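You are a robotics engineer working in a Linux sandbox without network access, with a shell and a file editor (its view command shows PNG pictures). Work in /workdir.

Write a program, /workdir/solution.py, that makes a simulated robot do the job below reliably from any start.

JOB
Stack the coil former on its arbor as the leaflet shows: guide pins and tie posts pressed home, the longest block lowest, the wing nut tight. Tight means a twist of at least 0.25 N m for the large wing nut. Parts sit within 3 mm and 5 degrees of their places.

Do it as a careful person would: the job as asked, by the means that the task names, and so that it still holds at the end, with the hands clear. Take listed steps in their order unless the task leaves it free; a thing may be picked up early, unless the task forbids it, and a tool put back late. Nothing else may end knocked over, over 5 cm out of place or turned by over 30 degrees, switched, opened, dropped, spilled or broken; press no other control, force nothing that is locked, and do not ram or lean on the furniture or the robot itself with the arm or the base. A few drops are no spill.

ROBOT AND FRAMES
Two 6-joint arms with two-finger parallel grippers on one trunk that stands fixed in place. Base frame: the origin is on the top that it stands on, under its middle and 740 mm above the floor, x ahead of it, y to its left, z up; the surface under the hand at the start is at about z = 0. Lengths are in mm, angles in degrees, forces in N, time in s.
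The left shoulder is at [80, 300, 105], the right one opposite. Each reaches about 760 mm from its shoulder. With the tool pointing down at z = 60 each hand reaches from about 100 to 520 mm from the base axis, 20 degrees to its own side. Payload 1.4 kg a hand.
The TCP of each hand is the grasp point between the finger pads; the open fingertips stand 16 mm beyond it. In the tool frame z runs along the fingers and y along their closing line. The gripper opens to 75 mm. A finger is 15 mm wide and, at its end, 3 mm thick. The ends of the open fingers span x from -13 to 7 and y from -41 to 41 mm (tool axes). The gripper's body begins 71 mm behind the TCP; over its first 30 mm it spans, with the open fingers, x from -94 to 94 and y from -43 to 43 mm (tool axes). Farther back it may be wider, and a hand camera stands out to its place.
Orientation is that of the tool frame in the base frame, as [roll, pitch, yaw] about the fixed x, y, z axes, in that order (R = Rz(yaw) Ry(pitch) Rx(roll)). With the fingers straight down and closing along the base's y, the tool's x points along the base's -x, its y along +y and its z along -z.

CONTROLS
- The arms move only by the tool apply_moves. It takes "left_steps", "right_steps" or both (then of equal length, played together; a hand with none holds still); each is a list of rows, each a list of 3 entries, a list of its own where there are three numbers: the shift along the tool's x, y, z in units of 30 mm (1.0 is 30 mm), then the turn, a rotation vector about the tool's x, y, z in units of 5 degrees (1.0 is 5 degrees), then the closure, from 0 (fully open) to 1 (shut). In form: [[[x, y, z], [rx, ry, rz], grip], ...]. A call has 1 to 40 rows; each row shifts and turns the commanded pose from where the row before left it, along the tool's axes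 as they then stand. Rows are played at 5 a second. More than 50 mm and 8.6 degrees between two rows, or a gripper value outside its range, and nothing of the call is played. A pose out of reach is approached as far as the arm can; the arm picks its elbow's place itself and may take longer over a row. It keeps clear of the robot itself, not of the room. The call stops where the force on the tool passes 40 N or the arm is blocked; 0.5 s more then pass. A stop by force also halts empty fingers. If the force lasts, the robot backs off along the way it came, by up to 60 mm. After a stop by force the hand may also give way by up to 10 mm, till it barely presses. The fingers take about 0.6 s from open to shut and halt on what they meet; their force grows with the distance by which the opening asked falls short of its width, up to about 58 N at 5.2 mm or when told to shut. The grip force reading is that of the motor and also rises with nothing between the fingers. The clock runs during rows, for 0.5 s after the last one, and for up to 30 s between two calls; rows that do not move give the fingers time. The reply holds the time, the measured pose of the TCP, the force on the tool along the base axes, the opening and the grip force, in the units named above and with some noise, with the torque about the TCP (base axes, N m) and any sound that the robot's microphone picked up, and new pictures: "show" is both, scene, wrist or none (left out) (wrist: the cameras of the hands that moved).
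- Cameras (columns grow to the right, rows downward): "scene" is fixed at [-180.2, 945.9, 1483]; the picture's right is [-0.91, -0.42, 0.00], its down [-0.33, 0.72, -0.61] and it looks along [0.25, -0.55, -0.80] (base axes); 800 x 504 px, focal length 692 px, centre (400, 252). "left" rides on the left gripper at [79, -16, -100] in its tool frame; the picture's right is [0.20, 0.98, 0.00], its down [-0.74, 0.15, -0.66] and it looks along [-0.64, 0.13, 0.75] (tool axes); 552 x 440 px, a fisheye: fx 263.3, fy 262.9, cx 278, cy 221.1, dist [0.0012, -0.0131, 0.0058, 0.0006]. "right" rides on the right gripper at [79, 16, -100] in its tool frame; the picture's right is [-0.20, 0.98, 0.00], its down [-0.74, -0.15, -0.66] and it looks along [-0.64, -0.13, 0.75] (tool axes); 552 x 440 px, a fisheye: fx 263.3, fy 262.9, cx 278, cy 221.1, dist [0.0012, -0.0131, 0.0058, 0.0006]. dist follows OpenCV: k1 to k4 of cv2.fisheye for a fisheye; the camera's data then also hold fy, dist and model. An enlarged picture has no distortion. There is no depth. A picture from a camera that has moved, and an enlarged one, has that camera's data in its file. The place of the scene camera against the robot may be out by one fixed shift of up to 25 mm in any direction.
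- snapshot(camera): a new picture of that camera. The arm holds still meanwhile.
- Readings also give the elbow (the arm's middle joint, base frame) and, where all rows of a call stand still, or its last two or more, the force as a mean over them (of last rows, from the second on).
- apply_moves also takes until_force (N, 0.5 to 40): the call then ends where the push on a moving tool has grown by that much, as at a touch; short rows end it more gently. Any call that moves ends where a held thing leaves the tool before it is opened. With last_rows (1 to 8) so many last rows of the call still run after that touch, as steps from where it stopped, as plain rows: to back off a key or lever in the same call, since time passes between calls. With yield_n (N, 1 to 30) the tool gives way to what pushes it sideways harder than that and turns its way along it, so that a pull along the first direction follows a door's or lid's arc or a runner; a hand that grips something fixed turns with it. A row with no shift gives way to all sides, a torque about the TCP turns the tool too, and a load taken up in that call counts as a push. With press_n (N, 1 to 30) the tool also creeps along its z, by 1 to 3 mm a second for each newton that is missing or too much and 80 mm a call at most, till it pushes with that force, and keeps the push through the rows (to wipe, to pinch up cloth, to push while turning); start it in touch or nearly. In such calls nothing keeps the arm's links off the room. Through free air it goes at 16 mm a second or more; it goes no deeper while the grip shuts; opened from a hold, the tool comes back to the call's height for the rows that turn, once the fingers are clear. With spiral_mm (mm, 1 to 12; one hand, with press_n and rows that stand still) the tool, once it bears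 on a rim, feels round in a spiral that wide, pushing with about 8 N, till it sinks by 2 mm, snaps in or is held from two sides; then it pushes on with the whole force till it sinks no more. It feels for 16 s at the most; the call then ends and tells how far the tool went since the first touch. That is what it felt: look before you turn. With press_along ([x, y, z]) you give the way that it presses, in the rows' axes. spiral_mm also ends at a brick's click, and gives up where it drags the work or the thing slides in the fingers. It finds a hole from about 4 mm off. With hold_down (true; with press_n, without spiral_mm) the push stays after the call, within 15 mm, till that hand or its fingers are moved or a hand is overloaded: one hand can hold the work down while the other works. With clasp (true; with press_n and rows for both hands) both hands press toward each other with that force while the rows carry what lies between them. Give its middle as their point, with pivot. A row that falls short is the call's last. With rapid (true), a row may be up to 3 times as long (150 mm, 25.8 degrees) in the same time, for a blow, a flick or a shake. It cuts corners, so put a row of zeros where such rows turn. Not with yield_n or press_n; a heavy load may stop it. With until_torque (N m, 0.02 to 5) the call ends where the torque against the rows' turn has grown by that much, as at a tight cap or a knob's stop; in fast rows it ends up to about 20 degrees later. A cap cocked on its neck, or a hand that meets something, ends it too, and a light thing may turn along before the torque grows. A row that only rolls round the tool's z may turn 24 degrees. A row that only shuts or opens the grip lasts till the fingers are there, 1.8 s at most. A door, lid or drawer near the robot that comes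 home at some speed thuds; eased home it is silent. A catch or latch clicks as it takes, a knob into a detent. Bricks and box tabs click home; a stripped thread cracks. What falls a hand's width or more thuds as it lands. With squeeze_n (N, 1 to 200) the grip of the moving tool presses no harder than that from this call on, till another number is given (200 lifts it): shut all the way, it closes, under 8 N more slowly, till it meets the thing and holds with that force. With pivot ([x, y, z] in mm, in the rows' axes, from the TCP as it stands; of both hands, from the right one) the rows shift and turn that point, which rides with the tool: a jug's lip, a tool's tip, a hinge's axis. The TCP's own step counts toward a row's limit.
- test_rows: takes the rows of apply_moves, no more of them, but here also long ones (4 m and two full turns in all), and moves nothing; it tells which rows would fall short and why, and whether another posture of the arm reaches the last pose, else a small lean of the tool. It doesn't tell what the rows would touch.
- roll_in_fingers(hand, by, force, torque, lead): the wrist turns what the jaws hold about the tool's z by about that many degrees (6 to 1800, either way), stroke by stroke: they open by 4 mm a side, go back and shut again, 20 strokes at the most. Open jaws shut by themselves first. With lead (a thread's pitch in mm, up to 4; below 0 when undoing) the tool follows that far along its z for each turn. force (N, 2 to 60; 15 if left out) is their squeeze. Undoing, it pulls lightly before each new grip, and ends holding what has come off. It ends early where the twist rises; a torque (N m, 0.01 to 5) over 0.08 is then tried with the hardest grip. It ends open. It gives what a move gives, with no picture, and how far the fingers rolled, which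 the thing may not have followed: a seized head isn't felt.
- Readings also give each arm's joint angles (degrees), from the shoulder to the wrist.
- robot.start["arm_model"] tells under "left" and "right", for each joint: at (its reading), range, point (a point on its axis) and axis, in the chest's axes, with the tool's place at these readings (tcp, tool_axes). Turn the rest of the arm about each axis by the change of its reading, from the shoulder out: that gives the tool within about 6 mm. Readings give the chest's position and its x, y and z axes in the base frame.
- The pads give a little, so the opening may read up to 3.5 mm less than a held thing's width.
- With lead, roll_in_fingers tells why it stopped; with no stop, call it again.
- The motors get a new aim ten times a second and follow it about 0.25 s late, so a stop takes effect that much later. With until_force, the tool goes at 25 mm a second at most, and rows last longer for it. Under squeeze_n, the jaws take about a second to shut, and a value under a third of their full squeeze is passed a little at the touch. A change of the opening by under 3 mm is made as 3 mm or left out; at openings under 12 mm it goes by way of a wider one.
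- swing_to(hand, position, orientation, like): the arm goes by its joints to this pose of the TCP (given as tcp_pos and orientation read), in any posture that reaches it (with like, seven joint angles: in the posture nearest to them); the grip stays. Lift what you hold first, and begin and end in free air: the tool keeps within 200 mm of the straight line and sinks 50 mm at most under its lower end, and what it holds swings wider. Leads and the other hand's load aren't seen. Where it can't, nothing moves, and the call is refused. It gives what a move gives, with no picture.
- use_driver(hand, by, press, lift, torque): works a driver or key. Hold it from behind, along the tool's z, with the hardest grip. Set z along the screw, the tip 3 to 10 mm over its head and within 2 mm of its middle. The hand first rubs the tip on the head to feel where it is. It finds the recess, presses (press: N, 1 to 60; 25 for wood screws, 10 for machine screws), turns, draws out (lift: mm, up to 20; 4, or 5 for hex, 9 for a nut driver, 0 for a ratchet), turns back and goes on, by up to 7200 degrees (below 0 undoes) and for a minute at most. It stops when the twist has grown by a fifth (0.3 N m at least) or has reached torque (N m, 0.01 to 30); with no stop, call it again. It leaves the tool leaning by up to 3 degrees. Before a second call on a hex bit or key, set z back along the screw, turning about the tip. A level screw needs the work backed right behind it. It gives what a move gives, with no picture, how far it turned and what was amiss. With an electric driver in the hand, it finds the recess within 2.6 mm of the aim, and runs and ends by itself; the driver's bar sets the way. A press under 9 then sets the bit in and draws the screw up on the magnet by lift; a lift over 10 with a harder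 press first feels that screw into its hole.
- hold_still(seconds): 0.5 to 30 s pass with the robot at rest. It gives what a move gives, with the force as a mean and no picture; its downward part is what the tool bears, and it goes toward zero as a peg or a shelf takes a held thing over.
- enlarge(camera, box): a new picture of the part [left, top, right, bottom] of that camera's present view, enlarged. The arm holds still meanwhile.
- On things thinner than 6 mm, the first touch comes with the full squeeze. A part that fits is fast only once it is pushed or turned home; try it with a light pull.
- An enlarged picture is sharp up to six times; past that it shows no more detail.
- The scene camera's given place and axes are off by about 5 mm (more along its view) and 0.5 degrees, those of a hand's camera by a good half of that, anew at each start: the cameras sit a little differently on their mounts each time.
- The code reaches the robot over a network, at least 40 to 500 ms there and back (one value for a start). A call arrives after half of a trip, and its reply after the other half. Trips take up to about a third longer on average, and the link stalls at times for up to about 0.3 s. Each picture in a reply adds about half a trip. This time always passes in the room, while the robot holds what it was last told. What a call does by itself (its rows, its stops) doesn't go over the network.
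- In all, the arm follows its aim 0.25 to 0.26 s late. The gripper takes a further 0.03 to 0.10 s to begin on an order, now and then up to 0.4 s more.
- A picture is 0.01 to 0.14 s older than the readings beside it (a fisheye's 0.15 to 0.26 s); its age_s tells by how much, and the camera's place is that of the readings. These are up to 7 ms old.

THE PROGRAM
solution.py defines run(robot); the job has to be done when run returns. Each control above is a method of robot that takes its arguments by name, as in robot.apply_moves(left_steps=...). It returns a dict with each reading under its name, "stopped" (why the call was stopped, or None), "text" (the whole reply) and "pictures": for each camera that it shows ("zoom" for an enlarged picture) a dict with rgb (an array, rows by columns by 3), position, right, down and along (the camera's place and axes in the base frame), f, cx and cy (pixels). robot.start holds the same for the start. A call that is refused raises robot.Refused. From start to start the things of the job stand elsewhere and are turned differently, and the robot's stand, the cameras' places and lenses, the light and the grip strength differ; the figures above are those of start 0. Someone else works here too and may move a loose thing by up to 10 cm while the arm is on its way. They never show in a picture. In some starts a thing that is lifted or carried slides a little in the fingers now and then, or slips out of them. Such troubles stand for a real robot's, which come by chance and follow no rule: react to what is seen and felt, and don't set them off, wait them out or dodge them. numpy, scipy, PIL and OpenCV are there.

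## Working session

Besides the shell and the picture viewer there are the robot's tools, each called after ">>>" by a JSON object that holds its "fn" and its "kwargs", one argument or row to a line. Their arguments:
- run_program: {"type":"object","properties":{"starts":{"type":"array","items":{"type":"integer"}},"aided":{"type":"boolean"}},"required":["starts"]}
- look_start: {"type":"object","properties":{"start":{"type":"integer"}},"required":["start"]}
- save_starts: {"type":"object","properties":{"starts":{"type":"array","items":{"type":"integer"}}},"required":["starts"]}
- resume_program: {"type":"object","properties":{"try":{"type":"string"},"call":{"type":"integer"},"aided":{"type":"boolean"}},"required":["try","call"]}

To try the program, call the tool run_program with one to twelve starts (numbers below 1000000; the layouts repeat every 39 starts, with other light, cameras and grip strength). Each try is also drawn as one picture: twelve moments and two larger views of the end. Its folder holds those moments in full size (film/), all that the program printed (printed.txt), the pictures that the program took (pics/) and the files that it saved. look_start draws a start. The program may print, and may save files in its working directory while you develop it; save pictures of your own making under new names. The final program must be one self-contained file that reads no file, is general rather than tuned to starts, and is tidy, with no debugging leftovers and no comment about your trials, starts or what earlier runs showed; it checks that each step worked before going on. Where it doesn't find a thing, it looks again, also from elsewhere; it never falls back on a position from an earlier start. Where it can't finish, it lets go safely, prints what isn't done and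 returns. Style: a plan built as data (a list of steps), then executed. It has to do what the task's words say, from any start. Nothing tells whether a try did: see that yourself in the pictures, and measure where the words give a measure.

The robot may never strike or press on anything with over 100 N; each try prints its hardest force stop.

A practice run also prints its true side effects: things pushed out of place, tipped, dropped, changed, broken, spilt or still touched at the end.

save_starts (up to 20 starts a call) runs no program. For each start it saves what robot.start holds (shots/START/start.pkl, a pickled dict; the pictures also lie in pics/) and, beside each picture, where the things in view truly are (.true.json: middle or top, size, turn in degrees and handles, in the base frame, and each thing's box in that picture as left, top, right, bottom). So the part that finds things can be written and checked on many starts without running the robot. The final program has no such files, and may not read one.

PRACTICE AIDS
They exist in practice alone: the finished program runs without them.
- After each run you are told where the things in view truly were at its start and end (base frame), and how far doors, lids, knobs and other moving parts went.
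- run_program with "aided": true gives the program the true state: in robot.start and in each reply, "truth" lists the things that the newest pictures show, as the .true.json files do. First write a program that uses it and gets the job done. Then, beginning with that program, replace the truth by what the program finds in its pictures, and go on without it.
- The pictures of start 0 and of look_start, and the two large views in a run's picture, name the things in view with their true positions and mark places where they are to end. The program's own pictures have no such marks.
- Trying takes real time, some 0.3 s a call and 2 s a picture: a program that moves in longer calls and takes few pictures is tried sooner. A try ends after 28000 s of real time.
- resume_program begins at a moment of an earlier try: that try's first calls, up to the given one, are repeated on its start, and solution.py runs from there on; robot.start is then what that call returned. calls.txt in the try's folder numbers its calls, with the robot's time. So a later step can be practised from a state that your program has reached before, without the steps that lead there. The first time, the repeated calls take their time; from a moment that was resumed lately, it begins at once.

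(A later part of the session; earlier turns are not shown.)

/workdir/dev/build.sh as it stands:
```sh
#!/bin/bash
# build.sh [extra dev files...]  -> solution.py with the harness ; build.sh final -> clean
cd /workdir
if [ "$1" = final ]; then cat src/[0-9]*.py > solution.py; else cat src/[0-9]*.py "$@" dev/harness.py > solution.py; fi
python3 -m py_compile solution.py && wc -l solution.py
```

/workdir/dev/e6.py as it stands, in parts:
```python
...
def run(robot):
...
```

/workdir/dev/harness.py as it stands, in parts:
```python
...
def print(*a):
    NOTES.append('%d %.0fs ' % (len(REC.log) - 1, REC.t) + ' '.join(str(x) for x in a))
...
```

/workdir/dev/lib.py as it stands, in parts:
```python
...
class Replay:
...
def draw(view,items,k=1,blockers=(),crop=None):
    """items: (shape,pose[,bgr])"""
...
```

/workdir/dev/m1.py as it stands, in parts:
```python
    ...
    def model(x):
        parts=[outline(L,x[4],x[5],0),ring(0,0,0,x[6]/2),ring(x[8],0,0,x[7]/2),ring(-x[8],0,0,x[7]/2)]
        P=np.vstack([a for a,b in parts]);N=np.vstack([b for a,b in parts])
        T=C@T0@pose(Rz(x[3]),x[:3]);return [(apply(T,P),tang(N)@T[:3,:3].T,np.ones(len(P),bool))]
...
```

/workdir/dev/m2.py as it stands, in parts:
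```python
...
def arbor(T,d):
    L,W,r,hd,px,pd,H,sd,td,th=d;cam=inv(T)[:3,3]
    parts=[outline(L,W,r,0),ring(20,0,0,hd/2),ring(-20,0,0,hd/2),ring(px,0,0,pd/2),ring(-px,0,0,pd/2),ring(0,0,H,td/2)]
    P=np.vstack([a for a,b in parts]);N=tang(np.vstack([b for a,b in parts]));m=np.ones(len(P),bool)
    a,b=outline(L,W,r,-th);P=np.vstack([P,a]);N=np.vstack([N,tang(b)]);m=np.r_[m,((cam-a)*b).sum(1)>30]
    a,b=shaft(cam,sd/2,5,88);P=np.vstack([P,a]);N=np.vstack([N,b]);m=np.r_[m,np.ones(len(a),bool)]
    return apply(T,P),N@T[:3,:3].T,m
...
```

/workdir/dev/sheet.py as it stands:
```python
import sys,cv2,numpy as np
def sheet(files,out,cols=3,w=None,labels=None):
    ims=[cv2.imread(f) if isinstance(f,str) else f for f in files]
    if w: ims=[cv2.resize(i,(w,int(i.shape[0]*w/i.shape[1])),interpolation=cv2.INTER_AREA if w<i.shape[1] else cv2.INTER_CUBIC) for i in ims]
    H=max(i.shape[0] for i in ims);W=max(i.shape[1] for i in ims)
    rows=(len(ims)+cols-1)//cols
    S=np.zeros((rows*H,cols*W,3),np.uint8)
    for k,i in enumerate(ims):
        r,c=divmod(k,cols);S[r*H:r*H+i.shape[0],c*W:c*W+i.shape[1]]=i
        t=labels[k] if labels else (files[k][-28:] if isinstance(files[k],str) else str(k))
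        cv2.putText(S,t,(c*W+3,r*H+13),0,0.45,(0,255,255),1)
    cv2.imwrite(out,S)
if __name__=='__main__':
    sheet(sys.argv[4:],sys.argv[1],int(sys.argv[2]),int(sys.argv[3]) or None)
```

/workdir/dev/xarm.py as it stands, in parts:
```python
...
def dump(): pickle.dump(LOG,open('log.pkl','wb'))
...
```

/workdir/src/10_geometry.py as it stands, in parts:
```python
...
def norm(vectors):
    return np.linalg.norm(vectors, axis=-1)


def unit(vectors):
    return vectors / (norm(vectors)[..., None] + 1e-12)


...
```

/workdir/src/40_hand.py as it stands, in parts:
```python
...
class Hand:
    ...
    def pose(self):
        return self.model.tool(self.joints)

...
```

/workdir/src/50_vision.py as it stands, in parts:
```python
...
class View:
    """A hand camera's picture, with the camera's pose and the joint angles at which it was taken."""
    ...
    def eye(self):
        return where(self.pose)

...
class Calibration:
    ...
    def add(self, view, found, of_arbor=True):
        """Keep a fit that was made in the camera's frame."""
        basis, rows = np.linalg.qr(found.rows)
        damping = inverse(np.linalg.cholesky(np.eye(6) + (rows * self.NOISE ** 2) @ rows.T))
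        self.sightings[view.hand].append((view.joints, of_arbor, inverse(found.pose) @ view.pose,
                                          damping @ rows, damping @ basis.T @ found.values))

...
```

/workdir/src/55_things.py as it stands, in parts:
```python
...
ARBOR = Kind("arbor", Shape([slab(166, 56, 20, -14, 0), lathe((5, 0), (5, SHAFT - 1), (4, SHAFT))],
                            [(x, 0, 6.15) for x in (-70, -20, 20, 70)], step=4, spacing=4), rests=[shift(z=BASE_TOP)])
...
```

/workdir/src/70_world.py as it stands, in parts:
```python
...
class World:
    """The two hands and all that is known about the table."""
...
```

```bash
cd /workdir; cat src/55_*.py src/60_*.py src/65_*.py src/70_*.py; cat dev/e6.py dev/lib.py
```

```text
# ------------------------------------------------------------------------------------------------------ things

TINTS = {       # about 1 on a thing of that colour and 0 on the table, whatever the brightness
    "red": lambda r, g, b: (r - g - np.maximum(g - b, 0)) / (r + g) / 0.12,
    "yellow": lambda r, g, b: (np.minimum(r, g) - b) / (g + b) / 0.15,
    "green": lambda r, g, b: (g - np.maximum(r, b)) / (g + b) / 0.1,
    "blue": lambda r, g, b: ((b - r) / (b + r) - 0.15) / 0.3,
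    "grey": lambda r, g, b: 1.3 - np.maximum(abs(b - r), abs(g - r)) / (b + r) / 0.1,
}


@dataclass(eq=False)
class Kind:
    """A sort of thing.  Its frame has z up as it stands in the finished former, and the origin at its foot."""
    name: str
    shape: Shape
    tint: str = "grey"
    rests: list = field(default_factory=lambda: [np.eye(4)])    # how it lies on the table, over the origin
    period: int = 180                   # the turn after which it looks the same as it lies
    width: float = 0.0                  # between the pads
    grips: np.ndarray = None            # poses of the tool in its frame
    spins: np.ndarray = None            # turns that leave it the same to a grip


@dataclass(eq=False)
class Thing:
    kind: Kind
    pose: np.ndarray = None             # None while its place isn't known
    placed: bool = False

    @property
    def middle(self):
        return carry(self.pose, self.kind.shape.middle)


def resting(shape, tilt):
    """The pose in which a shape, tilted so, lies on the table over the origin."""
    middle = carry(tilt, shape.middle)
    return shift(-middle[X], -middle[Y], -carry(tilt, shape.corners)[:, Z].min()) @ tilt


def flat(name, tint, length, width, thickness, radius, bore, guide):
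    holes = [(x, z, guide if x else bore) for x in (-20, 0, 20) for z in (0, thickness)]
    shape = Shape([slab(length, width, radius, 0, thickness)], holes)
    return Kind(name, shape, tint, width=width)


def block(colour, tint, length, width):
    return flat(colour + " block", tint, length, width, 12, 0.465 * width, 10.8, 7)


def turned(*profile):
    return [lathe(low, high) for low, high in zip(profile, profile[1:]) if high[1] > low[1]]


BASE_TOP, SHAFT = 44.0, 120.0
ARBOR = Kind("arbor", Shape([slab(166, 56, 20, -14, 0), lathe((5, 0), (5, SHAFT - 1), (4, SHAFT))],
                            [(x, 0, 6.15) for x in (-70, -20, 20, 70)], step=4, spacing=4), rests=[shift(z=BASE_TOP)])
PLATE = flat("plate", "red", 116, 56, 5, 24, 11, 7.2)
PLATE.rests = [shift(z=14), shift()]
RED, YELLOW, GREEN = block("red", "red", 100, 44), block("yellow", "yellow", 90, 40), block("green", "green", 80, 36)
BLUE, WHITE = block("blue", "blue", 70, 32), block("white", "grey", 60, 28)
PIN = Kind("guide pin", Shape([lathe((1.75, 0), (3, 1.25), (3, 106.75), (1.75, 108))], spacing=3), width=6)
PIN.rests = [resting(PIN.shape, turn(Y, 90))]
POST = Kind("tie post", Shape([lathe((1.7, 0), (3, 1.3), (3, 10)), lathe((6.5, 10), (6.5, 22), (4.5, 24)),
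                               lathe((4.5, 24), (4.5, 29)), lathe((4.5, 29), (6.5, 31), (6.5, 39), (5.5, 40))],
                              step=1.5, spacing=3), "yellow", period=360, width=13)
POST.rests = [resting(POST.shape, turn(Y, 90))]
WING = [(9.5, 14.5), (15, 16), (24.7, 26), (24.7, 34), (22, 36), (15.5, 36), (8, 24)]
NUT = Kind("wing nut", Shape([lathe((12.5, 0), (12.5, 12)), lathe((9.5, 12), (9.5, 24))]
                             + [np.array([[s * r, y, z] for r, z in WING for y in (-2, 2)]) for s in (1, -1)],
                             [(0, 0, 10.5)], step=1.5, spacing=3), period=360, width=25)
NUT.rests = [resting(NUT.shape, turn(Y, tilt) @ turn(Z, spin)) for tilt, spin in ((103, 90), (91, 64), (91, 116), (0, 0))]
PIN_BLOCK = Kind("pin block", Shape([box((-42.5, 42.5), (-20, 20), (0, 30))], [(x, 30, 7) for x in (-25, 25)]), "yellow")
POST_BLOCK = Kind("post block", Shape([box((-45, 45), (-20, 20), (0, 16))], [(x, 16, 7) for x in (-22, 22)]), "yellow")


# ---------------------------------------------------------------------------------------------- room to move in

MARGIN = 16.0                           # kept from everything while travelling
FAR_WALL, RIGHT_WALL = 770.0, -730.0


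class Space:
    """What one hand has to keep clear of."""

    def __init__(self, world, hand, without=()):
        self.hand, self.floor = hand, world.floor
        other = world.other(hand)
        self.bodies = [(thing.kind.shape, thing.pose) for thing in world.things
                       if thing not in without and thing is not hand.held and thing.pose is not None]
        self.points = np.vstack([carry(pose, shape.cloud) for shape, pose in self.bodies]
                                + [carry(other.pose, other.shape.cloud)])
        self.tall = self.points[self.points[:, Z] > 28][::3]
        self.balls = np.vstack([arm_balls(other.joints, other.side), where(shift(-15, 0, np.arange(30, 800, 40))),
                                where(shift(60, 300 * other.side, np.arange(20, 240, 40)))])
        self.column = where(shift(60, 300 * hand.side, np.arange(20, 140, 40)))

    def clearance(self, joints, opening, load=None):
        """The smallest gap round the arm at these joint angles; a load is (shape, pose in the tool frame)."""
        hand = self.hand
        tool = hand.model.tool(joints)
        shape = gripper(round(opening), hand.side)
        corners = carry(tool, shape.corners)
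        arm = arm_balls(joints, hand.side)
        balls = np.vstack([self.balls, self.column, arm[:4]])
        gaps = [corners[:, Z].min() + 3 - self.floor, FAR_WALL - corners[:, X].max(), corners[:, Y].min() - RIGHT_WALL,
                arm[:, Z].min() - ARM_RADIUS - self.floor, cdist(arm, self.tall).min() - ARM_RADIUS,
                cdist(arm, self.balls).min() - 2 * ARM_RADIUS - 10]
        for body, pose in [(shape, tool)] + ([(load[0], tool @ load[1])] if load else []):
            back = inverse(pose)
            near = self.points[norm(self.points - carry(pose, body.middle)) < body.radius + 30]
            gaps += [body.distance(carry(back, near)).min(initial=99), body.distance(carry(back, balls)).min() - 55]
        if load:
            gaps.append(carry(tool @ load[1], load[0].corners)[:, Z].min())
        return min(gaps)

    def route(self, goal):
        """Joint angles to go through on the way to the goal: the shortest free way over a few lifted postures."""
        hand = self.hand
        load = hand.held and (hand.held.kind.shape, hand.hold)
        random = np.random.default_rng(0)
        lifts = np.array([[0, -5, 0, 0, 0, 0], [0, -8, -5, 0, 0, 0], [0, -20, 5, 0, 0, 0], [0, -20, -15, 0, 0, 0],
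                          [0, -35, 5, 0, 0, 0]])
        scattered = (hand.joints + random.uniform(0, 1, (60, 6)) * (goal - hand.joints)
                     + random.normal([0, -18, -5, 0, 0, 0], [15, 12, 15, 15, 10, 15], (60, 6)))
        nodes = np.vstack([hand.joints + lifts, goal + lifts, scattered])
        nodes = np.vstack([hand.joints, goal, nodes[leeway(nodes) > 3]])
        ends = [(where(forward(end, hand.side)), self.clearance(end, hand.opening, load)) for end in nodes[:2]]

        def is_free(joints):
            tip = where(forward(joints, hand.side))
            need = min([MARGIN] + [gap - 1 + 0.2 * norm(tip - place) for place, gap in ends])
            return self.clearance(joints, hand.opening, load) >= need

        def is_open(a, b):
            count = math.ceil(strides(forward(np.linspace(a, b, 5), hand.side)).sum() / 15)
            return all(is_free(a + (b - a) * part) for part in random.permutation(np.linspace(0, 1, count + 1)))

        lengths, checked = cdist(nodes, nodes) + 10, set()
        while True:
            distance, after = dijkstra(lengths, indices=1, return_predecessors=True)
            if np.isinf(distance[0]):
                raise Setback(f"the {hand.name} arm finds no free way")
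            way = [0]
            while way[-1] != 1:
                way.append(after[way[-1]])
            for a, b in zip(way, way[1:]):
                if (a, b) not in checked and not is_open(nodes[a], nodes[b]):
                    blocked = slice(None) if b > 1 and not is_free(nodes[b]) else a
                    lengths[blocked, b] = lengths[b, blocked] = np.inf
                    break
                checked.add((a, b))
            else:
                return nodes[way[1:]]

    def vantage(self, target, distances, cost, blockers=()):
        """Joint angles from which the camera has the target in plain view.

        cost(joints, sight) rates the candidates; sight is the direction from the camera to the target.
        """
        hand = self.hand
        heading, lean, roll, aside, distance = grid(np.arange(0, 360, 15), np.arange(-30, 91, 10), (-25, 0, 25),
                                                    (-15, 0, 15), distances)
        tools, lens = tool_pose(heading, lean, roll), hand.model.lens()
        sight = (tools @ lens @ turn(Y, aside) @ turn(X, 22))[:, :3, Z]
        eyes = target - distance[:, None] * sight
        joints = hand.model.joints(shift(*(eyes - where(tools @ lens)).T) @ tools)
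        rating = np.where(leeway(joints) > 5, cost(joints, sight) + abs(aside) / 5, np.inf)
        for n in np.argsort(rating)[:min(1500, np.isfinite(rating).sum())]:
            if (not any(shape.hides(carry(inverse(pose), eyes[n]), carry(inverse(pose), [target]), 3)[0]
                        for shape, pose in blockers) and self.clearance(joints[n], hand.opening) > MARGIN + 4):
                return joints[n]
        raise Setback(f"the {hand.name} arm finds no place to look from")


# --------------------------------------------------------------------------------------------- finding things

LYING = (8, 8, 2, 0.7, 0.7, 8)          # how far a thing that lies on the table may be from a guess


def tint_of(kind, colours):
    return TINTS[kind.tint](*np.moveaxis(colours + 8, -1, 0))


def looks_like(kind, view, pose, blockers):
    """How much of its tint the picture has where a thing of this kind would be."""
    shape = kind.shape
    points = shape.cloud[~shape.hides(carry(inverse(pose), view.eye), shape.cloud, -0.3)]
    points = carry(pose, points)
    points = points[view.shows(points, blockers)]
    return np.median(tint_of(kind, view.sample(view.image, view.pixels(points)[None]))) if len(points) else 0.0


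@functools.lru_cache(maxsize=None)
def footprints(kind, cell):
    """Filters that answer to the kind's outline on a map with cells of this size, for a ring of turns."""
    half = int((kind.shape.radius + 14) / cell)
    filters = {}
    for yaw in range(0, 180, 15):
        inside = np.zeros((2 * half + 1,) * 2, np.uint8)
        for hull in kind.shape.hulls:
            corners = carry(turn(Z, yaw) @ kind.rests[0], hull.points)[:, :2] / cell + half
            cv2.fillConvexPoly(inside, cv2.convexHull(corners.round().astype(np.int32)), 1)
        away = cv2.distanceTransform(1 - inside, cv2.DIST_L2, 3) * cell
        around = (away > 4) & (away < 13)
        filters[yaw] = np.float32(inside / inside.sum() - around / around.sum())
    return filters


def blobs(kind, view, cover, height):
    """Places and turns at which a map of the table at this height shows the kind's colour and outline."""
    cell = 2.5
    x, y = np.meshgrid(*(np.arange(max(view.eye[axis] - 400, low), min(view.eye[axis] + 400, high), cell)
                         for axis, low, high in ((X, -40, FAR_WALL), (Y, RIGHT_WALL, 760))))
    points = np.stack([x, y, np.full(x.shape, height)], -1)
    pixels = view.pixels(points)
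    usable = view.frames(points) & (unit(view.eye - points)[..., Z] > 0.4) & (view.sample(cover, pixels) < 0.1)
    tints = np.float32(tint_of(kind, view.sample(view.image, pixels)).clip(0, 1) * usable)
    filters = footprints(kind, cell)
    answers = np.array([cv2.filter2D(tints, -1, kernel, borderType=cv2.BORDER_CONSTANT) for kernel in filters.values()])
    best = answers.max(0) * usable
    while best.max() > 0.2:
        at = np.unravel_index(best.argmax(), best.shape)
        yield x[at], y[at], list(filters)[answers[(slice(None), *at)].argmax()]
        best[np.hypot(x - x[at], y - y[at]) < 0.8 * kind.shape.radius] = 0


def best_fit(kind, view, guesses, reach, spread, blockers, tries=3):
    """The best supported fit that starts from one of the guesses, which are poses on the table."""
    fits = [Fit(np.eye(4), 0.0, 0.0)]
    for pose in view.align(kind.shape, guesses, reach, blockers)[:tries]:
        middle = carry(pose, kind.shape.middle)
        level = carry(min(guesses, key=lambda guess: abs(guess - pose)[:3, :3].sum()), kind.shape.middle)[Z]
        slide = (middle - view.eye) * (level - middle[Z]) / (middle - view.eye)[Z]
        fits.append(fit(kind.shape, shift(*slide) @ pose, shift(*middle + slide), spread, [view], blockers))
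    return max(fits, key=lambda found: found.support)


def guesses_at(kind, x, y, yaw):
    turns = range(0, 360, 15) if kind is NUT else [half + off for half in range(0, kind.period, 180) for off in (-7, 0, 7)]
    return [shift(x, y) @ turn(Z, yaw + by) @ rest for rest in kind.rests for by in turns]


def search(kind, view, blockers, count, spread=LYING):
    """Fits for the likeliest places of this kind in the view; at most so many places are tried."""
    top = carry(kind.rests[0], kind.shape.hulls[0].points)[:, Z].max()
    height = top if kind.rests[0][Z, Z] > 0.9 else top / 2
    for x, y, yaw in itertools.islice(blobs(kind, view, view.cover(blockers), height), count):
        yield best_fit(kind, view, guesses_at(kind, x, y, yaw), 12, spread, blockers)


# ------------------------------------------------------------------------------------------------------- world

REST = np.array([-15, -5, 85, 70, 90, 0.0])             # joint angles of an arm that waits
ARBOR_ZONE = Kind("arbor zone", Shape([box((290, 440), (-260, 260), (110, BASE_TOP + SHAFT))], step=20, spacing=20))
LEAFLET_ZONE = Kind("leaflet zone", Shape([box((530, 570), (-450, 450), (110, 250))], step=25, spacing=25))


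def steepness(sight):
    return np.degrees(np.arcsin(-sight[..., Z]))


class World:
    """The two hands and all that is known about the table."""

    def __init__(self, robot):
        self.hands = [Hand(robot, "left"), Hand(robot, "right")]
        self.arbor = Thing(ARBOR)
        self.things = [self.arbor, Thing(ARBOR_ZONE, np.eye(4)), Thing(LEAFLET_ZONE, np.eye(4))]
        self.floor = 120.0              # the hands stay above this until the table has been looked over
        self.calibration = Calibration(self.hands, self.arbor)

    def other(self, hand):
        return self.hands[hand is self.hands[0]]

    def forget(self, kind):
        self.things = [thing for thing in self.things if thing.kind is not kind]

    def go(self, hand, joints, without=()):
        hand.follow(Space(self, hand, without).route(joints), CARRY if hand.held else TRAVEL)

    def look(self, hand):
        return View(hand, hand.picture())

    def look_at(self, hand, target, distances, cost):
        self.go(hand, Space(self, hand).vantage(np.asarray(target, float), distances, cost))
        return self.look(hand)

    def sight_fingers(self, view):
        """Learn from the open fingers how the camera sits on its mount."""
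        shape, lens = Shape(fingers(view.hand.opening, 2), step=2), view.hand.model.lens()
        start = view.pose @ inverse(lens)
        guesses = [shift(*view.pose[:3, Z] * depth) @ start for depth in range(-8, 9, 2)]
        found = max((fit(shape, start, view.pose, ArmModel.SPREAD[9:15], [view], None, guess=guess)
                     for guess in view.align(shape, guesses, 6, None)[:3]), key=lambda found: found.support)
        if found.support > 0.45:
            self.calibration.add(view, found, of_arbor=False)
        return found

    def sight_arbor(self, view, start, doubt, blockers=()):
        """Fit the arbor in the camera's frame; the camera's place and aim are in doubt by so many degrees."""
        tilts = np.linspace(-doubt, doubt, 5 if doubt > 2 else 3 if doubt > 0.5 else 1) * (doubt > 0.5)
        guesses = [start @ turn(X, a) @ turn(Y, b) @ turn(Z, c) for a in tilts for b in tilts for c in tilts[::2]]
        spread = doubt * np.array([4, 4, 4, 1, 1, 1])
        return max((fit(ARBOR.shape, start, view.pose, spread, [view], blockers, guess=guess)
                    for guess in view.align(ARBOR.shape, guesses, 2 + 7 * doubt, blockers)[:6]),
                   key=lambda found: found.support, default=Fit(start, 0.0, 0.0))

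    def find_arbor(self, hand):
        for y in (0, 130, -130, 260, -260):
            view = self.look_at(hand, (370, y, 80), (330, 370, 410),
                                lambda joints, sight: abs(steepness(sight) - 48) + 0.1 * norm(joints - REST))
            for rough in search(ARBOR, view, [], 4, (20, 20, 15, 4, 4, 6)):
                if rough.support > 0.45:
                    level = shift(*where(rough.pose)[:2], BASE_TOP) @ turn(Z, yaw_of(rough.pose) % 180)
                    found = self.sight_arbor(view, level, 5)
                    if found.support > 0.75 and found.seen > 0.6:
                        self.arbor.pose = level
                        self.forget(ARBOR_ZONE)
                        return view, found
        raise Setback("the arbor was not found")

    def calibrate(self, hand):
        """Look at the arbor from postures as unlike as can be, and correct the arm's model by what is seen."""
        views = []
        if self.arbor.pose is None:
            view, found = self.find_arbor(hand)
            self.calibration.add(view, found)
            self.calibration.solve(4)
            views.append(view)

        def cost(joints, sight):
            unlike = cdist(joints * weights, np.array([REST] + [view.joints for view in views]) * weights).min(1)
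            return np.maximum(abs(steepness(sight) - 42) - 17, 0) * 5 - unlike

        weights = np.array([1, 1, 0.8, 0.6, 0.8, 0.4])
        for _ in range(10):
            view = self.look_at(hand, carry(self.arbor.pose, (0, 0, 45)), (230, 280, 330), cost)
            known = sum(of_arbor for _, of_arbor, *_ in self.calibration.sightings[hand])
            found = self.sight_arbor(view, self.arbor.pose, (6, 4, 3, 2, 1.5, 1)[min(known, 5)])
            views.append(view)
            if found.support > 0.7:
                self.calibration.add(view, found)
                self.sight_fingers(view)
                self.calibration.solve(3)
                if known >= 6:
                    return
        raise Setback(f"the {hand.name} camera does not make out the arbor")


_sa=World.sight_arbor
def _sight(s,v,st,d,b=()):
    F=_sa(s,v,st,d,b);print('arbor',v.hand.name,v.joints.round(),d,round(F.support,2),round(F.seen,2),untwist(inverse(st)@F.pose));return F
World.sight_arbor=_sight
_sf=World.sight_fingers
def _sightf(s,v):
    F=_sf(s,v);print('fingers',round(F.support,2),untwist(inverse(v.hand.model.mount)@inverse(F.pose)@v.pose));return F
World.sight_fingers=_sightf
def run(robot):
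    w=World(robot)
    for h in w.hands:
        h.anchor()
        w.sight_fingers(View(h,robot.start['pictures'][h.name]))
    w.arbor.pose=np.eye(4);w.calibration.solve();w.arbor.pose=None
    for h in w.hands: w.go(h,REST)
    for h,pts in zip(w.hands,([(200,40),(200,280),(420,250),(450,480)],[(200,-100),(480,-200),(560,-450),(300,-380),(200,-560)])):
        w.calibrate(h)
        for x,y in pts:
            w.look_at(h,(x,y,10),(280,320,360),lambda q,s:abs(steepness(s)-62)+.1*norm(q-h.joints))
        w.go(h,REST)
    C=w.calibration
    for h in w.hands: print(h.model.errors,norm(C.misses(h,h.model.errors[None],w.arbor.pose[None])[0]).round(1))
    print(where(w.arbor.pose),yaw_of(w.arbor.pose))
"""load all src modules into one namespace"""
import glob,sys,pickle,json,os,re,time
sys.path.insert(0,'/workdir/dev')
from sheet import sheet
for _f in sorted(glob.glob('/workdir/src/[0-9]*.py')):
    exec(compile(open(_f).read(),_f,'exec'))
if os.path.exists('/workdir/tmp/s.png'): os.remove('/workdir/tmp/s.png')
np.set_printoptions(precision=2,suppress=True,linewidth=200)
@functools.lru_cache(maxsize=4)
def load_log(run):
    L=pickle.load(open(f'/workdir/runs/{run}/log.pkl','rb'))
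    files=sorted(glob.glob(f'/workdir/runs/{run}/pics/*.png'),key=lambda f:int(os.path.basename(f).split('_')[0]))
    for k,p in L[0][2]['pictures'].items(): p['file']=f'/workdir/runs/{run}/pics/000_{k}.png'
    files=[f for f in files if not os.path.basename(f).startswith('000_')]
    ps=[p for nm,a,r in L[1:] if not isinstance(r,str) for p in r['pictures'].values()]
    for p,f in zip(ps[::-1],files[::-1]): p['file']=f
    return L
def with_rgb(run,n,r):
    r=dict(r);r['pictures']={k:dict(p,rgb=cv2.imread(p['file'])[:,:,::-1].copy()) for k,p in r['pictures'].items()};return r
class Replay:
    class Refused(Exception): pass
    class End(BaseException): pass
    def __init__(s,run,until=None):
        s.run=run;s.log=load_log(run);s.n=0;s.start=with_rgb(run,0,s.log[0][2]);s.until=until or len(s.log)-1;s.t=0
    def __getattr__(s,name):
        def call(**k):
            if s.n>=s.until: raise s.End('end of log')
            s.n+=1;nm,args,r=s.log[s.n]
            if nm!=name: raise s.End(f'call {s.n}: {name} but log has {nm}')
            if isinstance(r,str): raise s.Refused(r)
            s.t=r.get('t',s.t);return with_rgb(s.run,s.n,r)
        return call
def truths(run):
    out={}
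    for nm,a,r in load_log(run):
        if isinstance(r,str): continue
        tr=r.get('truth') or []
        for l in (tr.values() if isinstance(tr,dict) else [tr]):
            for t in l:
                c=np.array(t['centre'])
                if not any(norm(c-np.array(o['centre']))<4 for o in out.setdefault(t['name'],[])): out[t['name']].append(t)
    return out
def survey_views(run):
    """Hands and views of a logged run (uncalibrated)"""
    R=Replay(run);H={n:Hand(R,n) for n in('left','right')};V=[]
    for n,(nm,a,r) in enumerate(R.log):
        if nm=='apply_moves' or nm=='swing_to':
            h=H[a['hand'] if nm=='swing_to' else 'left' if 'left_steps' in a else 'right']
            if nm=='swing_to': h.aim=backward(h.reading,h.side)
            else:
                T=forward(h.aim,h.side)
                for s,w,g in a[h.name+'_steps']: T=T@twist(np.r_[np.array(s)*30,np.array(w)*5])
                h.aim=backward(T,h.side)
            if not isinstance(r,str): h.take(r)
        elif nm in('snapshot','enlarge'):
            V.append(View(H[a['camera']],list(with_rgb(run,n,r)['pictures'].values())[0]));V[-1].n=n
    return H,V
def draw(view,items,k=1,blockers=(),crop=None):
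    """items: (shape,pose[,bgr])"""
    im=cv2.resize(view.picture['rgb'][:,:,::-1],None,fx=k,fy=k,interpolation=cv2.INTER_CUBIC)
    for it in items:
        for u in (view.expect(it[0],it[1],blockers)[1]+.5)*k-.5:
            cv2.circle(im,(int(u[0]*16),int(u[1]*16)),10 if k<2 else 14,it[2] if len(it)>2 else (255,0,255),-1,cv2.LINE_AA,4)
    if crop is not None:
        c=view.pixels(np.asarray(crop[0],float));im=cv2.getRectSubPix(im,(crop[1],crop[1]),tuple(float(x) for x in c*k))
    return im
```

View /workdir/start0/pics/000_scene.png

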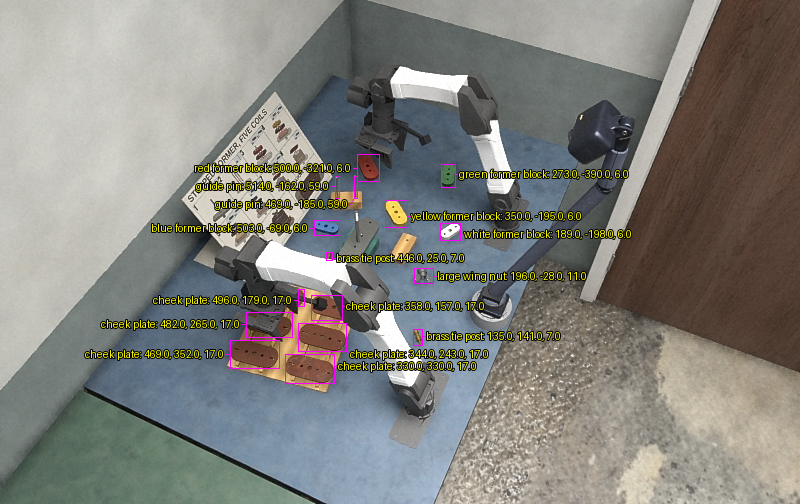

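```bash
cd /workdir; python3 - <<'E'
import json
for t in json.load(open('shots/0/pics/000_scene.true.json')) if __import__('os').path.exists('shots/0/pics/000_scene.true.json') else []: print(t)
E
ls shots/0 shots/0/pics; cat dev/sheet.py dev/fake.py; sed -i 's/if found.support > 0.45:\n            self.calibration.add(view, found, of_arbor=False)/X/' src/70_world.py
```

```text
time_s
things
shots/0:
pics
start.pkl

shots/0/pics:
000_left.json
000_left.png
000_left.true.json
000_right.json
000_right.png
000_right.true.json
000_scene.json
000_scene.png
000_scene.true.json
import sys,cv2,numpy as np
def sheet(files,out,cols=3,w=None,labels=None):
    ims=[cv2.imread(f) if isinstance(f,str) else f for f in files]
    if w: ims=[cv2.resize(i,(w,int(i.shape[0]*w/i.shape[1])),interpolation=cv2.INTER_AREA if w<i.shape[1] else cv2.INTER_CUBIC) for i in ims]
    H=max(i.shape[0] for i in ims);W=max(i.shape[1] for i in ims)
    rows=(len(ims)+cols-1)//cols
    S=np.zeros((rows*H,cols*W,3),np.uint8)
    for k,i in enumerate(ims):
        r,c=divmod(k,cols);S[r*H:r*H+i.shape[0],c*W:c*W+i.shape[1]]=i
        t=labels[k] if labels else (files[k][-28:] if isinstance(files[k],str) else str(k))
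        cv2.putText(S,t,(c*W+3,r*H+13),0,0.45,(0,255,255),1)
    cv2.imwrite(out,S)
if __name__=='__main__':
    sheet(sys.argv[4:],sys.argv[1],int(sys.argv[2]),int(sys.argv[3]) or None)
"""kinematic stand-in for the robot: checks rows, no pictures"""
class Fake:
    class Refused(Exception): pass
    def __init__(s,n):
        s.start=pickle.load(open(f'/workdir/shots/{n}/start.pkl','rb'));s.r=dict(s.start);s.t=0;s.T={}
        for h in('left','right'):
            T=shift(*s.r[h+'_tcp_pos']);T[:3,:3]=Rotation.from_euler('xyz',s.r[h+'_orientation'],degrees=True).as_matrix();s.T[h]=T
    def rep(s):
        for h,T in s.T.items():
            s.r[h+'_tcp_pos']=where(T).copy();s.r[h+'_orientation']=Rotation.from_matrix(T[:3,:3]).as_euler('xyz',degrees=True)
        s.r.update(stopped=None,t=s.t);return s.r
    def swing_to(s,**k): return s.rep()
    def apply_moves(s,**k):
        for h in s.T:
            for a,b,g in k.get(h+'_steps',[]):
                assert norm(np.array(a))*30<50 and norm(np.array(b))*5<8.6
                s.T[h]=s.T[h]@twist(np.r_[np.array(a)*30,np.array(b)*5]);s.t+=.2;s.r[h+'_grip_width']=75*(1-g)
        s.t+=.7;return s.rep()
    def snapshot(s,camera): return s.start
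```

```bash
cd /workdir; python3 - <<'E'
p='src/70_world.py';s=open(p).read()
s=s.replace("""        if found.support > 0.45:
            self.calibration.add(view, found, of_arbor=False)""","""        if found.support > 0.3:
            self.calibration.add(view, found, of_arbor=False)""")
open(p,'w').write(s)
E
dev/build.sh dev/e6.py
```

```text
1081 solution.py
```

>>> {"fn": "run_program", "kwargs": {
  "starts": [129,130,131,132],
  "aided": true
}}

```text
start 129: the program ran to its end; ended at 145 s after 52 calls; force stops 0; side effects: none; picture: runs/011_start129/film.png
truly, at the start (base frame, mm): cheek plate middle [261.0, 375.0, 17.0], turned 12.0 degrees; red former block middle [420.0, -423.0, 6.0], turned 166.0 degrees; cheek plate middle [279.0, 289.0, 17.0], turned 12.0 degrees; yellow former block middle [472.0, -293.0, 6.0], turned 81.0 degrees; cheek plate middle [297.0, 203.0, 17.0], turned 12.0 degrees; green former block middle [455.0, -127.0, 6.0], turned 128.0 degrees; cheek plate middle [398.0, 404.0, 17.0], turned 12.0 degrees; blue former block middle [210.0, -171.0, 6.0], turned 130.0 degrees; cheek plate middle [416.0, 318.0, 17.0], turned 12.0 degrees; white former block middle [317.0, -232.0, 6.0], turned 153.0 degrees; cheek plate middle [434.0, 232.0, 17.0], turned 12.0 degrees; guide pin middle [318.0, -155.0, 59.0], turned -67.0 degrees; guide pin middle [364.0, -135.0, 59.0], turned -67.0 degrees; brass tie post middle [329.0, 65.0, 6.0], turned -138.0 degrees; large wing nut middle [468.0, 92.0, 11.0], turned -37.0 degrees; ribbed plate rest middle [348.0, 304.0, 7.0], turned -78.0 degrees
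truly, at the end (base frame, mm): cheek plate middle [261.0, 375.0, 17.0], turned 12.0 degrees; red former block middle [420.0, -423.0, 6.0], turned 166.0 degrees; cheek plate middle [279.0, 289.0, 17.0], turned 12.0 degrees; yellow former block middle [472.0, -293.0, 6.0], turned 81.0 degrees; cheek plate middle [297.0, 203.0, 17.0], turned 12.0 degrees; green former block middle [455.0, -127.0, 6.0], turned 128.0 degrees; cheek plate middle [398.0, 404.0, 17.0], turned 12.0 degrees; blue former block middle [210.0, -171.0, 6.0], turned 130.0 degrees; cheek plate middle [416.0, 318.0, 17.0], turned 12.0 degrees; white former block middle [317.0, -232.0, 6.0], turned 153.0 degrees; cheek plate middle [434.0, 232.0, 17.0], turned 12.0 degrees; guide pin middle [318.0, -155.0, 59.0], turned -67.0 degrees; guide pin middle [364.0, -135.0, 59.0], turned -67.0 degrees; brass tie post middle [329.0, 65.0, 6.0], turned -138.0 degrees; ribbed plate rest middle [348.0, 304.0, 7.0], turned -78.0 degrees; pin block middle [342.0, -144.0, 15.0], turned -67.0 degrees
52 145s [394.17   7.24  44.  ] 89.08873172698996 | wall 151 cpu 10

start 130: the program ran to its end; ended at 123 s after 52 calls; force stops 0; side effects: none; picture: runs/011_start130/film.png
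truly, at the start (base frame, mm): cheek plate middle [205.0, 337.0, 17.0], turned -1.0 degrees; red former block middle [266.0, -448.0, 6.0], turned 67.0 degrees; cheek plate middle [203.0, 249.0, 17.0], turned -1.0 degrees; yellow former block middle [382.0, 15.0, 6.0], turned -178.0 degrees; cheek plate middle [201.0, 161.0, 17.0], turned -1.0 degrees; green former block middle [373.0, -441.0, 6.0], turned 43.0 degrees; cheek plate middle [345.0, 334.0, 17.0], turned -1.0 degrees; cheek plate middle [343.0, 246.0, 17.0], turned -1.0 degrees; white former block middle [256.0, -328.0, 6.0], turned -81.0 degrees; cheek plate middle [341.0, 158.0, 17.0], turned -1.0 degrees; guide pin middle [324.0, -224.0, 59.0], turned -124.0 degrees; guide pin middle [366.0, -252.0, 59.0], turned -124.0 degrees; brass tie post middle [185.0, -240.0, 7.0], turned 25.0 degrees; brass tie post middle [126.0, 71.0, 7.0], turned 98.0 degrees; large wing nut middle [63.0, 121.0, 11.0], turned 13.0 degrees; pin block middle [346.0, -238.0, 15.0], turned -124.0 degrees
truly, at the end (base frame, mm): cheek plate middle [205.0, 337.0, 17.0], turned -1.0 degrees; red former block middle [266.0, -448.0, 6.0], turned 67.0 degrees; cheek plate middle [203.0, 249.0, 17.0], turned -1.0 degrees; cheek plate middle [201.0, 161.0, 17.0], turned -1.0 degrees; green former block middle [373.0, -441.0, 6.0], turned 43.0 degrees; cheek plate middle [345.0, 334.0, 17.0], turned -1.0 degrees; blue former block middle [138.0, -441.0, 6.0], turned 166.0 degrees; cheek plate middle [343.0, 246.0, 17.0], turned -1.0 degrees; white former block middle [256.0, -328.0, 6.0], turned -81.0 degrees; cheek plate middle [341.0, 158.0, 17.0], turned -1.0 degrees; guide pin middle [324.0, -224.0, 59.0], turned -124.0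 degrees; guide pin middle [366.0, -252.0, 59.0], turned -124.0 degrees; brass tie post middle [185.0, -240.0, 7.0], turned 25.0 degrees; brass tie post middle [126.0, 71.0, 7.0], turned 98.0 degrees; large wing nut middle [63.0, 121.0, 11.0], turned 13.0 degrees; pin block middle [346.0, -238.0, 15.0], turned -124.0 degrees
52 123s [297.16 -30.81  44.  ] 90.56874936345368 | wall 140 cpu 11

start 131: the program ran to its end; ended at 147 s after 52 calls; force stops 0; side effects: none; picture: runs/011_start131/film.png
truly, at the start (base frame, mm): cheek plate middle [328.0, 450.0, 17.0], turned 8.0 degrees; red former block middle [538.0, -234.0, 6.0], turned -38.0 degrees; cheek plate middle [340.0, 363.0, 17.0], turned 8.0 degrees; yellow former block middle [451.0, -374.0, 6.0], turned -83.0 degrees; cheek plate middle [353.0, 276.0, 17.0], turned 8.0 degrees; green former block middle [444.0, -145.0, 6.0], turned -102.0 degrees; cheek plate middle [466.0, 470.0, 17.0], turned 8.0 degrees; blue former block middle [164.0, -236.0, 6.0], turned -52.0 degrees; cheek plate middle [479.0, 383.0, 17.0], turned 8.0 degrees; white former block middle [195.0, 47.0, 6.0], turned -110.0 degrees; cheek plate middle [491.0, 296.0, 17.0], turned 8.0 degrees; guide pin middle [314.0, -158.0, 59.0], turned -68.0 degrees; guide pin middle [360.0, -138.0, 59.0], turned -68.0 degrees; brass tie post middle [480.0, -32.0, 7.0], turned 63.0 degrees; brass tie post middle [290.0, 184.0, 7.0], turned -53.0 degrees; large wing nut middle [248.0, 124.0, 11.0], turned -169.0 degrees
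truly, at the end (base frame, mm): cheek plate middle [328.0, 450.0, 17.0], turned 8.0 degrees; red former block middle [538.0, -234.0, 6.0], turned -38.0 degrees; cheek plate middle [340.0, 363.0, 17.0], turned 8.0 degrees; yellow former block middle [451.0, -374.0, 6.0], turned -83.0 degrees; cheek plate middle [353.0, 276.0, 17.0], turned 8.0 degrees; green former block middle [444.0, -145.0, 6.0], turned -102.0 degrees; cheek plate middle [466.0, 470.0, 17.0], turned 8.0 degrees; blue former block middle [164.0, -236.0, 6.0], turned -52.0 degrees; cheek plate middle [479.0, 383.0, 17.0], turned 8.0 degrees; white former block middle [195.0, 47.0, 6.0], turned -110.0 degrees; cheek plate middle [491.0, 296.0, 17.0], turned 8.0 degrees; guide pin middle [314.0, -158.0, 59.0], turned -68.0 degrees; guide pin middle [360.0, -138.0, 59.0], turned -68.0 degrees; brass tie post middle [480.0, -32.0, 7.0], turned 63.0 degrees; brass tie post middle [290.0, 184.0, 7.0], turned -53.0 degrees; large wing nut middle [248.0, 124.0, 11.0], turned -169.0 degrees
52 147s [380.07  60.53  44.  ] 89.6179565437902 | wall 151 cpu 10

start 132: the program ran to its end; ended at 51 s after 20 calls; force stops 0; side effects: none; picture: runs/011_start132/film.png
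truly, at the start (base frame, mm): cheek plate middle [181.0, 397.0, 17.0], turned 12.0 degrees; red former block middle [175.0, -422.0, 6.0], turned 159.0 degrees; cheek plate middle [200.0, 311.0, 17.0], turned 12.0 degrees; yellow former block middle [487.0, -356.0, 6.0], turned -57.0 degrees; cheek plate middle [218.0, 226.0, 17.0], turned 12.0 degrees; green former block middle [424.0, -30.0, 6.0], turned -172.0 degrees; cheek plate middle [318.0, 426.0, 17.0], turned 12.0 degrees; blue former block middle [54.0, -151.0, 6.0], turned 23.0 degrees; cheek plate middle [337.0, 340.0, 17.0], turned 12.0 degrees; white former block middle [258.0, -232.0, 6.0], turned -13.0 degrees; cheek plate middle [355.0, 255.0, 17.0], turned 12.0 degrees; guide pin middle [384.0, -169.0, 59.0], turned -121.0 degrees; guide pin middle [426.0, -195.0, 59.0], turned -121.0 degrees; brass tie post middle [159.0, -23.0, 7.0], turned -124.0 degrees; brass tie post middle [281.0, -125.0, 7.0], turned 66.0 degrees; large wing nut middle [442.0, -103.0, 11.0], turned -94.0 degrees
truly, at the end (base frame, mm): cheek plate middle [181.0, 397.0, 17.0], turned 12.0 degrees; red former block middle [175.0, -422.0, 6.0], turned 159.0 degrees; cheek plate middle [200.0, 311.0, 17.0], turned 12.0 degrees; yellow former block middle [487.0, -356.0, 6.0], turned -57.0 degrees; cheek plate middle [218.0, 226.0, 17.0], turned 12.0 degrees; green former block middle [424.0, -30.0, 6.0], turned -172.0 degrees; cheek plate middle [318.0, 426.0, 17.0], turned 12.0 degrees; blue former block middle [54.0, -151.0, 6.0], turned 23.0 degrees; cheek plate middle [337.0, 340.0, 17.0], turned 12.0 degrees; white former block middle [258.0, -232.0, 6.0], turned -13.0 degrees; cheek plate middle [355.0, 255.0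, 17.0], turned 12.0 degrees; guide pin middle [384.0, -169.0, 59.0], turned -121.0 degrees; guide pin middle [426.0, -195.0, 59.0], turned -121.0 degrees; brass tie post middle [159.0, -23.0, 7.0], turned -124.0 degrees; brass tie post middle [281.0, -125.0, 7.0], turned 66.0 degrees; large wing nut middle [442.0, -103.0, 11.0], turned -94.0 degrees
CRASH
on.py", line 849, in vantage
    raise Setback(f"the {hand.name} arm finds no place to look from")
<run_path>.Setback: the left arm finds no place to look from
 | wall 58 cpu 5
```

```bash
cd /workdir; cut -c1-170 runs/011_start129/notes.txt; echo; for s in 130 131; do tail -3 runs/011_start$s/notes.txt|cut -c1-250; done; cut -c1-170 runs/011_start132/notes.txt | head -16
```

```text
1 1s fingers 0.45 [-0.49  1.92 -4.22  0.17  0.16 -0.03]
2 2s fingers 0.41 [ 1.58 -1.76 -0.25  0.22  0.13 -0.11]
6 11s arbor left [26.  1. 78. 77. 70. 12.] 5 0.86 1.0 [-0.03 -0.04 -4.46  0.18 -0.86 -0.03]
8 19s arbor left [ 75. -24. 117.  67. 123. -88.] 4 0.86 1.0 [ 4.81 -7.69 -0.66  0.56 -2.1   0.67]
8 19s fingers 0.45 [-0.48  2.09 -4.08  0.28  0.18  0.  ]
10 28s arbor left [ 78.  14.  74.  75. 143.  87.] 3 0.82 1.0 [ 2.6  -1.56  2.39 -0.22 -0.7   0.55]
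10 28s fingers 0.49 [-0.93  1.9  -3.86  0.25  0.35 -0.03]
12 34s arbor left [ 57.  28.  57.  83. 111. -37.] 2 0.92 1.0 [ 1.9  -0.6   1.77  0.7  -0.01 -0.03]
12 34s fingers 0.47 [-0.9   2.31 -3.93  0.43  0.35 -0.04]
14 40s arbor left [ 54. -16. 111.  47. 114.  49.] 1.5 0.86 1.0 [-0.07  0.52 -1.23 -0.1   0.13 -0.07]
14 40s fingers 0.48 [-1.08  2.02 -3.97  0.29  0.39 -0.09]
16 47s arbor left [  43.    4.   90.   65.   83. -107.] 1 0.85 1.0 [ 0.2   0.03 -0.55  0.36 -0.3  -0.05]
16 47s fingers 0.47 [-0.99  2.17 -4.09  0.34  0.37 -0.05]
18 56s arbor left [ 25. -28. 115.  62.  69. 112.] 1 0.87 0.98 [-0.97 -0.38  0.79 -0.16  0.05 -0.12]
18 56s fingers 0.48 [-1.04  2.24 -4.    0.37  0.39 -0.05]
29 82s arbor right [ 79.  20.  67.  77. 142.  88.] 6 0.8 1.0 [  4.12  15.48 -11.01   1.26  -0.28  -0.43]
29 82s fingers 0.48 [ 1.64 -1.98  0.25  0.31  0.1  -0.08]
31 90s arbor right [ 71. -13. 117.  53. 121. -91.] 4 0.87 1.0 [ 2.53  3.96  4.67  1.31 -0.41  0.67]
31 90s fingers 0.47 [ 1.76 -1.39 -0.03  0.47  0.05 -0.09]
33 95s arbor right [  38.   25.   56.   77.   70. -107.] 3 0.87 1.0 [ 2.83  6.63  5.7   0.55 -0.08  0.11]
33 95s fingers 0.49 [ 1.8  -1.47 -0.04  0.46  0.04 -0.1 ]
35 104s arbor right [ 39. -14.  95.  73.  82. 103.] 2 0.9 1.0 [ 3.35  4.18 -1.06  0.22 -0.29  0.24]
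35 104s fingers 0.46 [ 2.04 -1.63 -0.25  0.24 -0.03 -0.03]
37 111s arbor right [ 31. -25. 111.  51.  70. -43.] 1.5 0.79 1.0 [ 1.01  1.17 -2.03  0.06 -0.11  0.06]
37 111s fingers 0.45 [ 1.42 -1.86 -0.03  0.29  0.2  -0.08]
39 114s arbor right [ 59.   4.  72.  78. 106. -15.] 1 0.81 1.0 [ 1.35  0.71 -0.52 -0.12 -0.57  0.26]
39 114s fingers 0.44 [ 1.77 -2.03  0.5   0.3   0.06 -0.  ]
41 119s arbor right [29. 22. 65. 72. 70. 29.] 1 0.84 1.0 [ 0.26  2.76 -1.16  0.1  -0.09  0.26]
41 119s fingers 0.45 [ 1.96 -1.67 -0.16  0.29 -0.03 -0.15]
52 145s [ 0.67  0.42  1.29 -3.6  -0.39  1.55 -0.81  1.42  3.18 -1.12  2.06 -3.93  0.24  0.38 -0.05 -0.01 -0.02 -0.04  0.01] [1.1 5.6 2.5 0.9 1.9 0.7 5.2 1.3 2.2 0.7 1.7 1
52 145s [ 0.01  0.33  0.12 -0.28  3.01 -0.12  0.81 -1.42 -1.93  1.93 -1.87  0.15  0.16  0.01 -0.05 -0.07 -0.01 -0.05  0.13] [1.5 5.6 1.5 3.5 2.  4.3 1.6 2.6 1.3 0.8 1.8 2
52 145s [394.17   7.24  44.  ] 89.08873172698996

52 123s [-1.28  0.86  0.24 -0.69 -0.77 -5.12  1.47  0.6   1.21 -0.8   0.85  0.99 -0.03 -0.02 -0.18  0.   -0.   -0.03 -0.03] [0.7 6.  3.5 1.3 2.2 1.  3.3 0.9 7.8 0.9 5.  0.9 1.3 0.8]
52 123s [-0.09  0.08 -0.   -3.24 -0.63  1.53 -1.47 -0.6  -1.31  2.52 -0.99  5.01  0.46 -0.05  0.45 -0.01  0.03  0.13 -0.03] [2.1 2.3 0.8 2.  1.1 2.4 0.9 5.  1.1 2.  1.  3.  1.6 2.7 1.6]
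52 123s [297.16 -30.81  44.  ] 90.56874936345368
52 147s [-0.96  0.51  0.4   1.86 -2.56  2.7   0.77  2.23 -2.91 -0.17  1.06 -3.3   0.41  0.27 -0.08  0.01 -0.01  0.06 -0.05] [0.8 1.9 4.7 1.5 1.9 0.7 1.2 0.9 2.9 0.8 2.7 0.7 3.5 1.3]
52 147s [-0.34  0.59 -0.25  2.81  1.08 -1.06 -0.77 -2.23 -3.75  1.43 -1.84  4.27  0.08 -0.14  0.29 -0.1   0.01  0.08  0.15] [1.1 3.1 0.9 5.8 2.1 4.2 1.4 2.1 1.1 4.  1.3 1.4 1.6 2.1 1.4]
52 147s [380.07  60.53  44.  ] 89.6179565437902
1 1s fingers 0.5 [ 2.03 -0.13 -0.28  0.21  0.32 -0.11]
2 2s fingers 0.47 [ 2.75 -2.35  5.75  0.16  0.2   0.45]
6 11s arbor left [27.  1. 77. 77. 70. 12.] 5 0.87 1.0 [ 0.87  0.56 -3.92  4.62 -0.44  0.28]
8 18s arbor left [  65.  -37.  132.   56.  110. -112.] 4 0.87 1.0 [-1.05 -5.73  5.52 -0.43  0.85  0.24]
8 18s fingers 0.5 [ 1.75  0.14 -0.35  0.32  0.43 -0.2 ]
10 27s arbor left [ 71.  22.  73.  81. 143. 102.] 3 0.9 1.0 [ 2.09  0.07  1.63  0.15  0.52 -0.07]
10 27s fingers 0.52 [ 1.67 -0.14 -0.06  0.28  0.47 -0.17]
12 32s arbor left [ 59. -35. 115.  59. 106.  46.] 2 0.86 1.0 [-1.25 -1.29 -3.08 -0.   -0.01 -0.02]
12 32s fingers 0.48 [ 1.91 -0.17 -0.02  0.27  0.37 -0.17]
14 37s arbor left [ 74.   3.  88.  79. 110. -31.] 1.5 0.88 1.0 [ 0.3  -0.27  0.52  0.43  0.    0.11]
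14 37s fingers 0.51 [ 2.05  0.12 -0.52  0.29  0.32 -0.12]
16 40s arbor left [ 14. -25. 110.  67.  54. -68.] 1 0.8 1.0 [-0.39 -0.92 -2.29 -0.02 -0.06 -0.21]
16 40s fingers 0.47 [ 1.94 -0.17 -0.23  0.23  0.35 -0.16]
18 47s arbor left [ 15. -19. 118.  65.  56.  90.] 1 0.9 1.0 [-2.21  1.61  1.21  0.28  0.51 -0.16]
18 47s fingers 0.54 [ 1.73  0.06 -0.25  0.3   0.43 -0.21]
20 51s Traceback (most recent call last):
```

```bash
cd /workdir; cat > dev/c1.py <<'E'
# replay e6 runs, keep calibrated views in tmp/cal_<start>.pkl
exec(open('dev/lib.py').read())
import builtins
VV=[]
_look=World.look
def _l(s,h):
    v=_look(s,h);VV.append(v);return v
World.look=_l
_init=World.__init__
def _i(s,r):
    global W;W=s;_init(s,r)
World.__init__=_i
exec(open('dev/e6.py').read().replace('print(','(lambda *a:0)('))
for st in sys.argv[1:]:
    VV.clear()
    try: run(Replay(f'011_start{st}'))
    except (Setback,Replay.End) as e: print(e)
    out=[dict(hand=v.hand.name,joints=v.joints,picture=v.picture,opening=v.hand.opening) for v in VV]
    pickle.dump(dict(views=out,errors={h.name:h.model.errors for h in W.hands},arbor=W.arbor.pose),open(f'tmp/cal_{st}.pkl','wb'))
    print(st,len(VV))
E
cat >> dev/lib.py <<'E'
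def calibrated(st,run='011'):
    D=pickle.load(open(f'/workdir/tmp/cal_{st}.pkl','rb'));w=World(Replay(f'{run}_start{st}'));w.arbor.pose=D['arbor'];V=[]
    for h in w.hands: h.model.errors=D['errors'][h.name]
    for d in D['views']:
        h=w.hands[d['hand']=='right'];h.joints=d['joints'];V.append(View(h,d['picture']))
    return w,V
def ray(view,px):
    p=view.picture;d=(np.array(px,float)-[p['cx'],p['cy']])/[p['f'],p.get('fy',p['f'])]
    if p.get('model')=='fisheye':
        r=norm(d);a=r
        for _ in range(8): a=r/np.polyval([*p['dist'][::-1],1],a*a)
        d=np.r_[d/r*np.sin(a),np.cos(a)]
    else: d=unit(np.r_[d,1])
    return view.pose[:3,:3]@d
def on_plane(view,px,z):
    d=ray(view,px);return view.eye+d*(z-view.eye[2])/d[2]
def triangulate(obs):
    A=[];b=[]
    for v,px in obs:
        d=ray(v,px);P=np.eye(3)-np.outer(d,d);A.append(P);b.append(P@v.eye)
    return np.linalg.lstsq(np.vstack(A),np.concatenate(b),rcond=None)[0]
E
python3 dev/c1.py 129 130 131 132; cat > tmp/a.py <<'E'
exec(open('dev/lib.py').read())
w,V=calibrated(129)
sheet([draw(v,[(ARBOR.shape,w.arbor.pose)]) for v in V],'tmp/s.png',5,400)
E
python3 tmp/a.py
```

```text
129 23
130 23
131 23
the left arm finds no place to look from
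132 8
```

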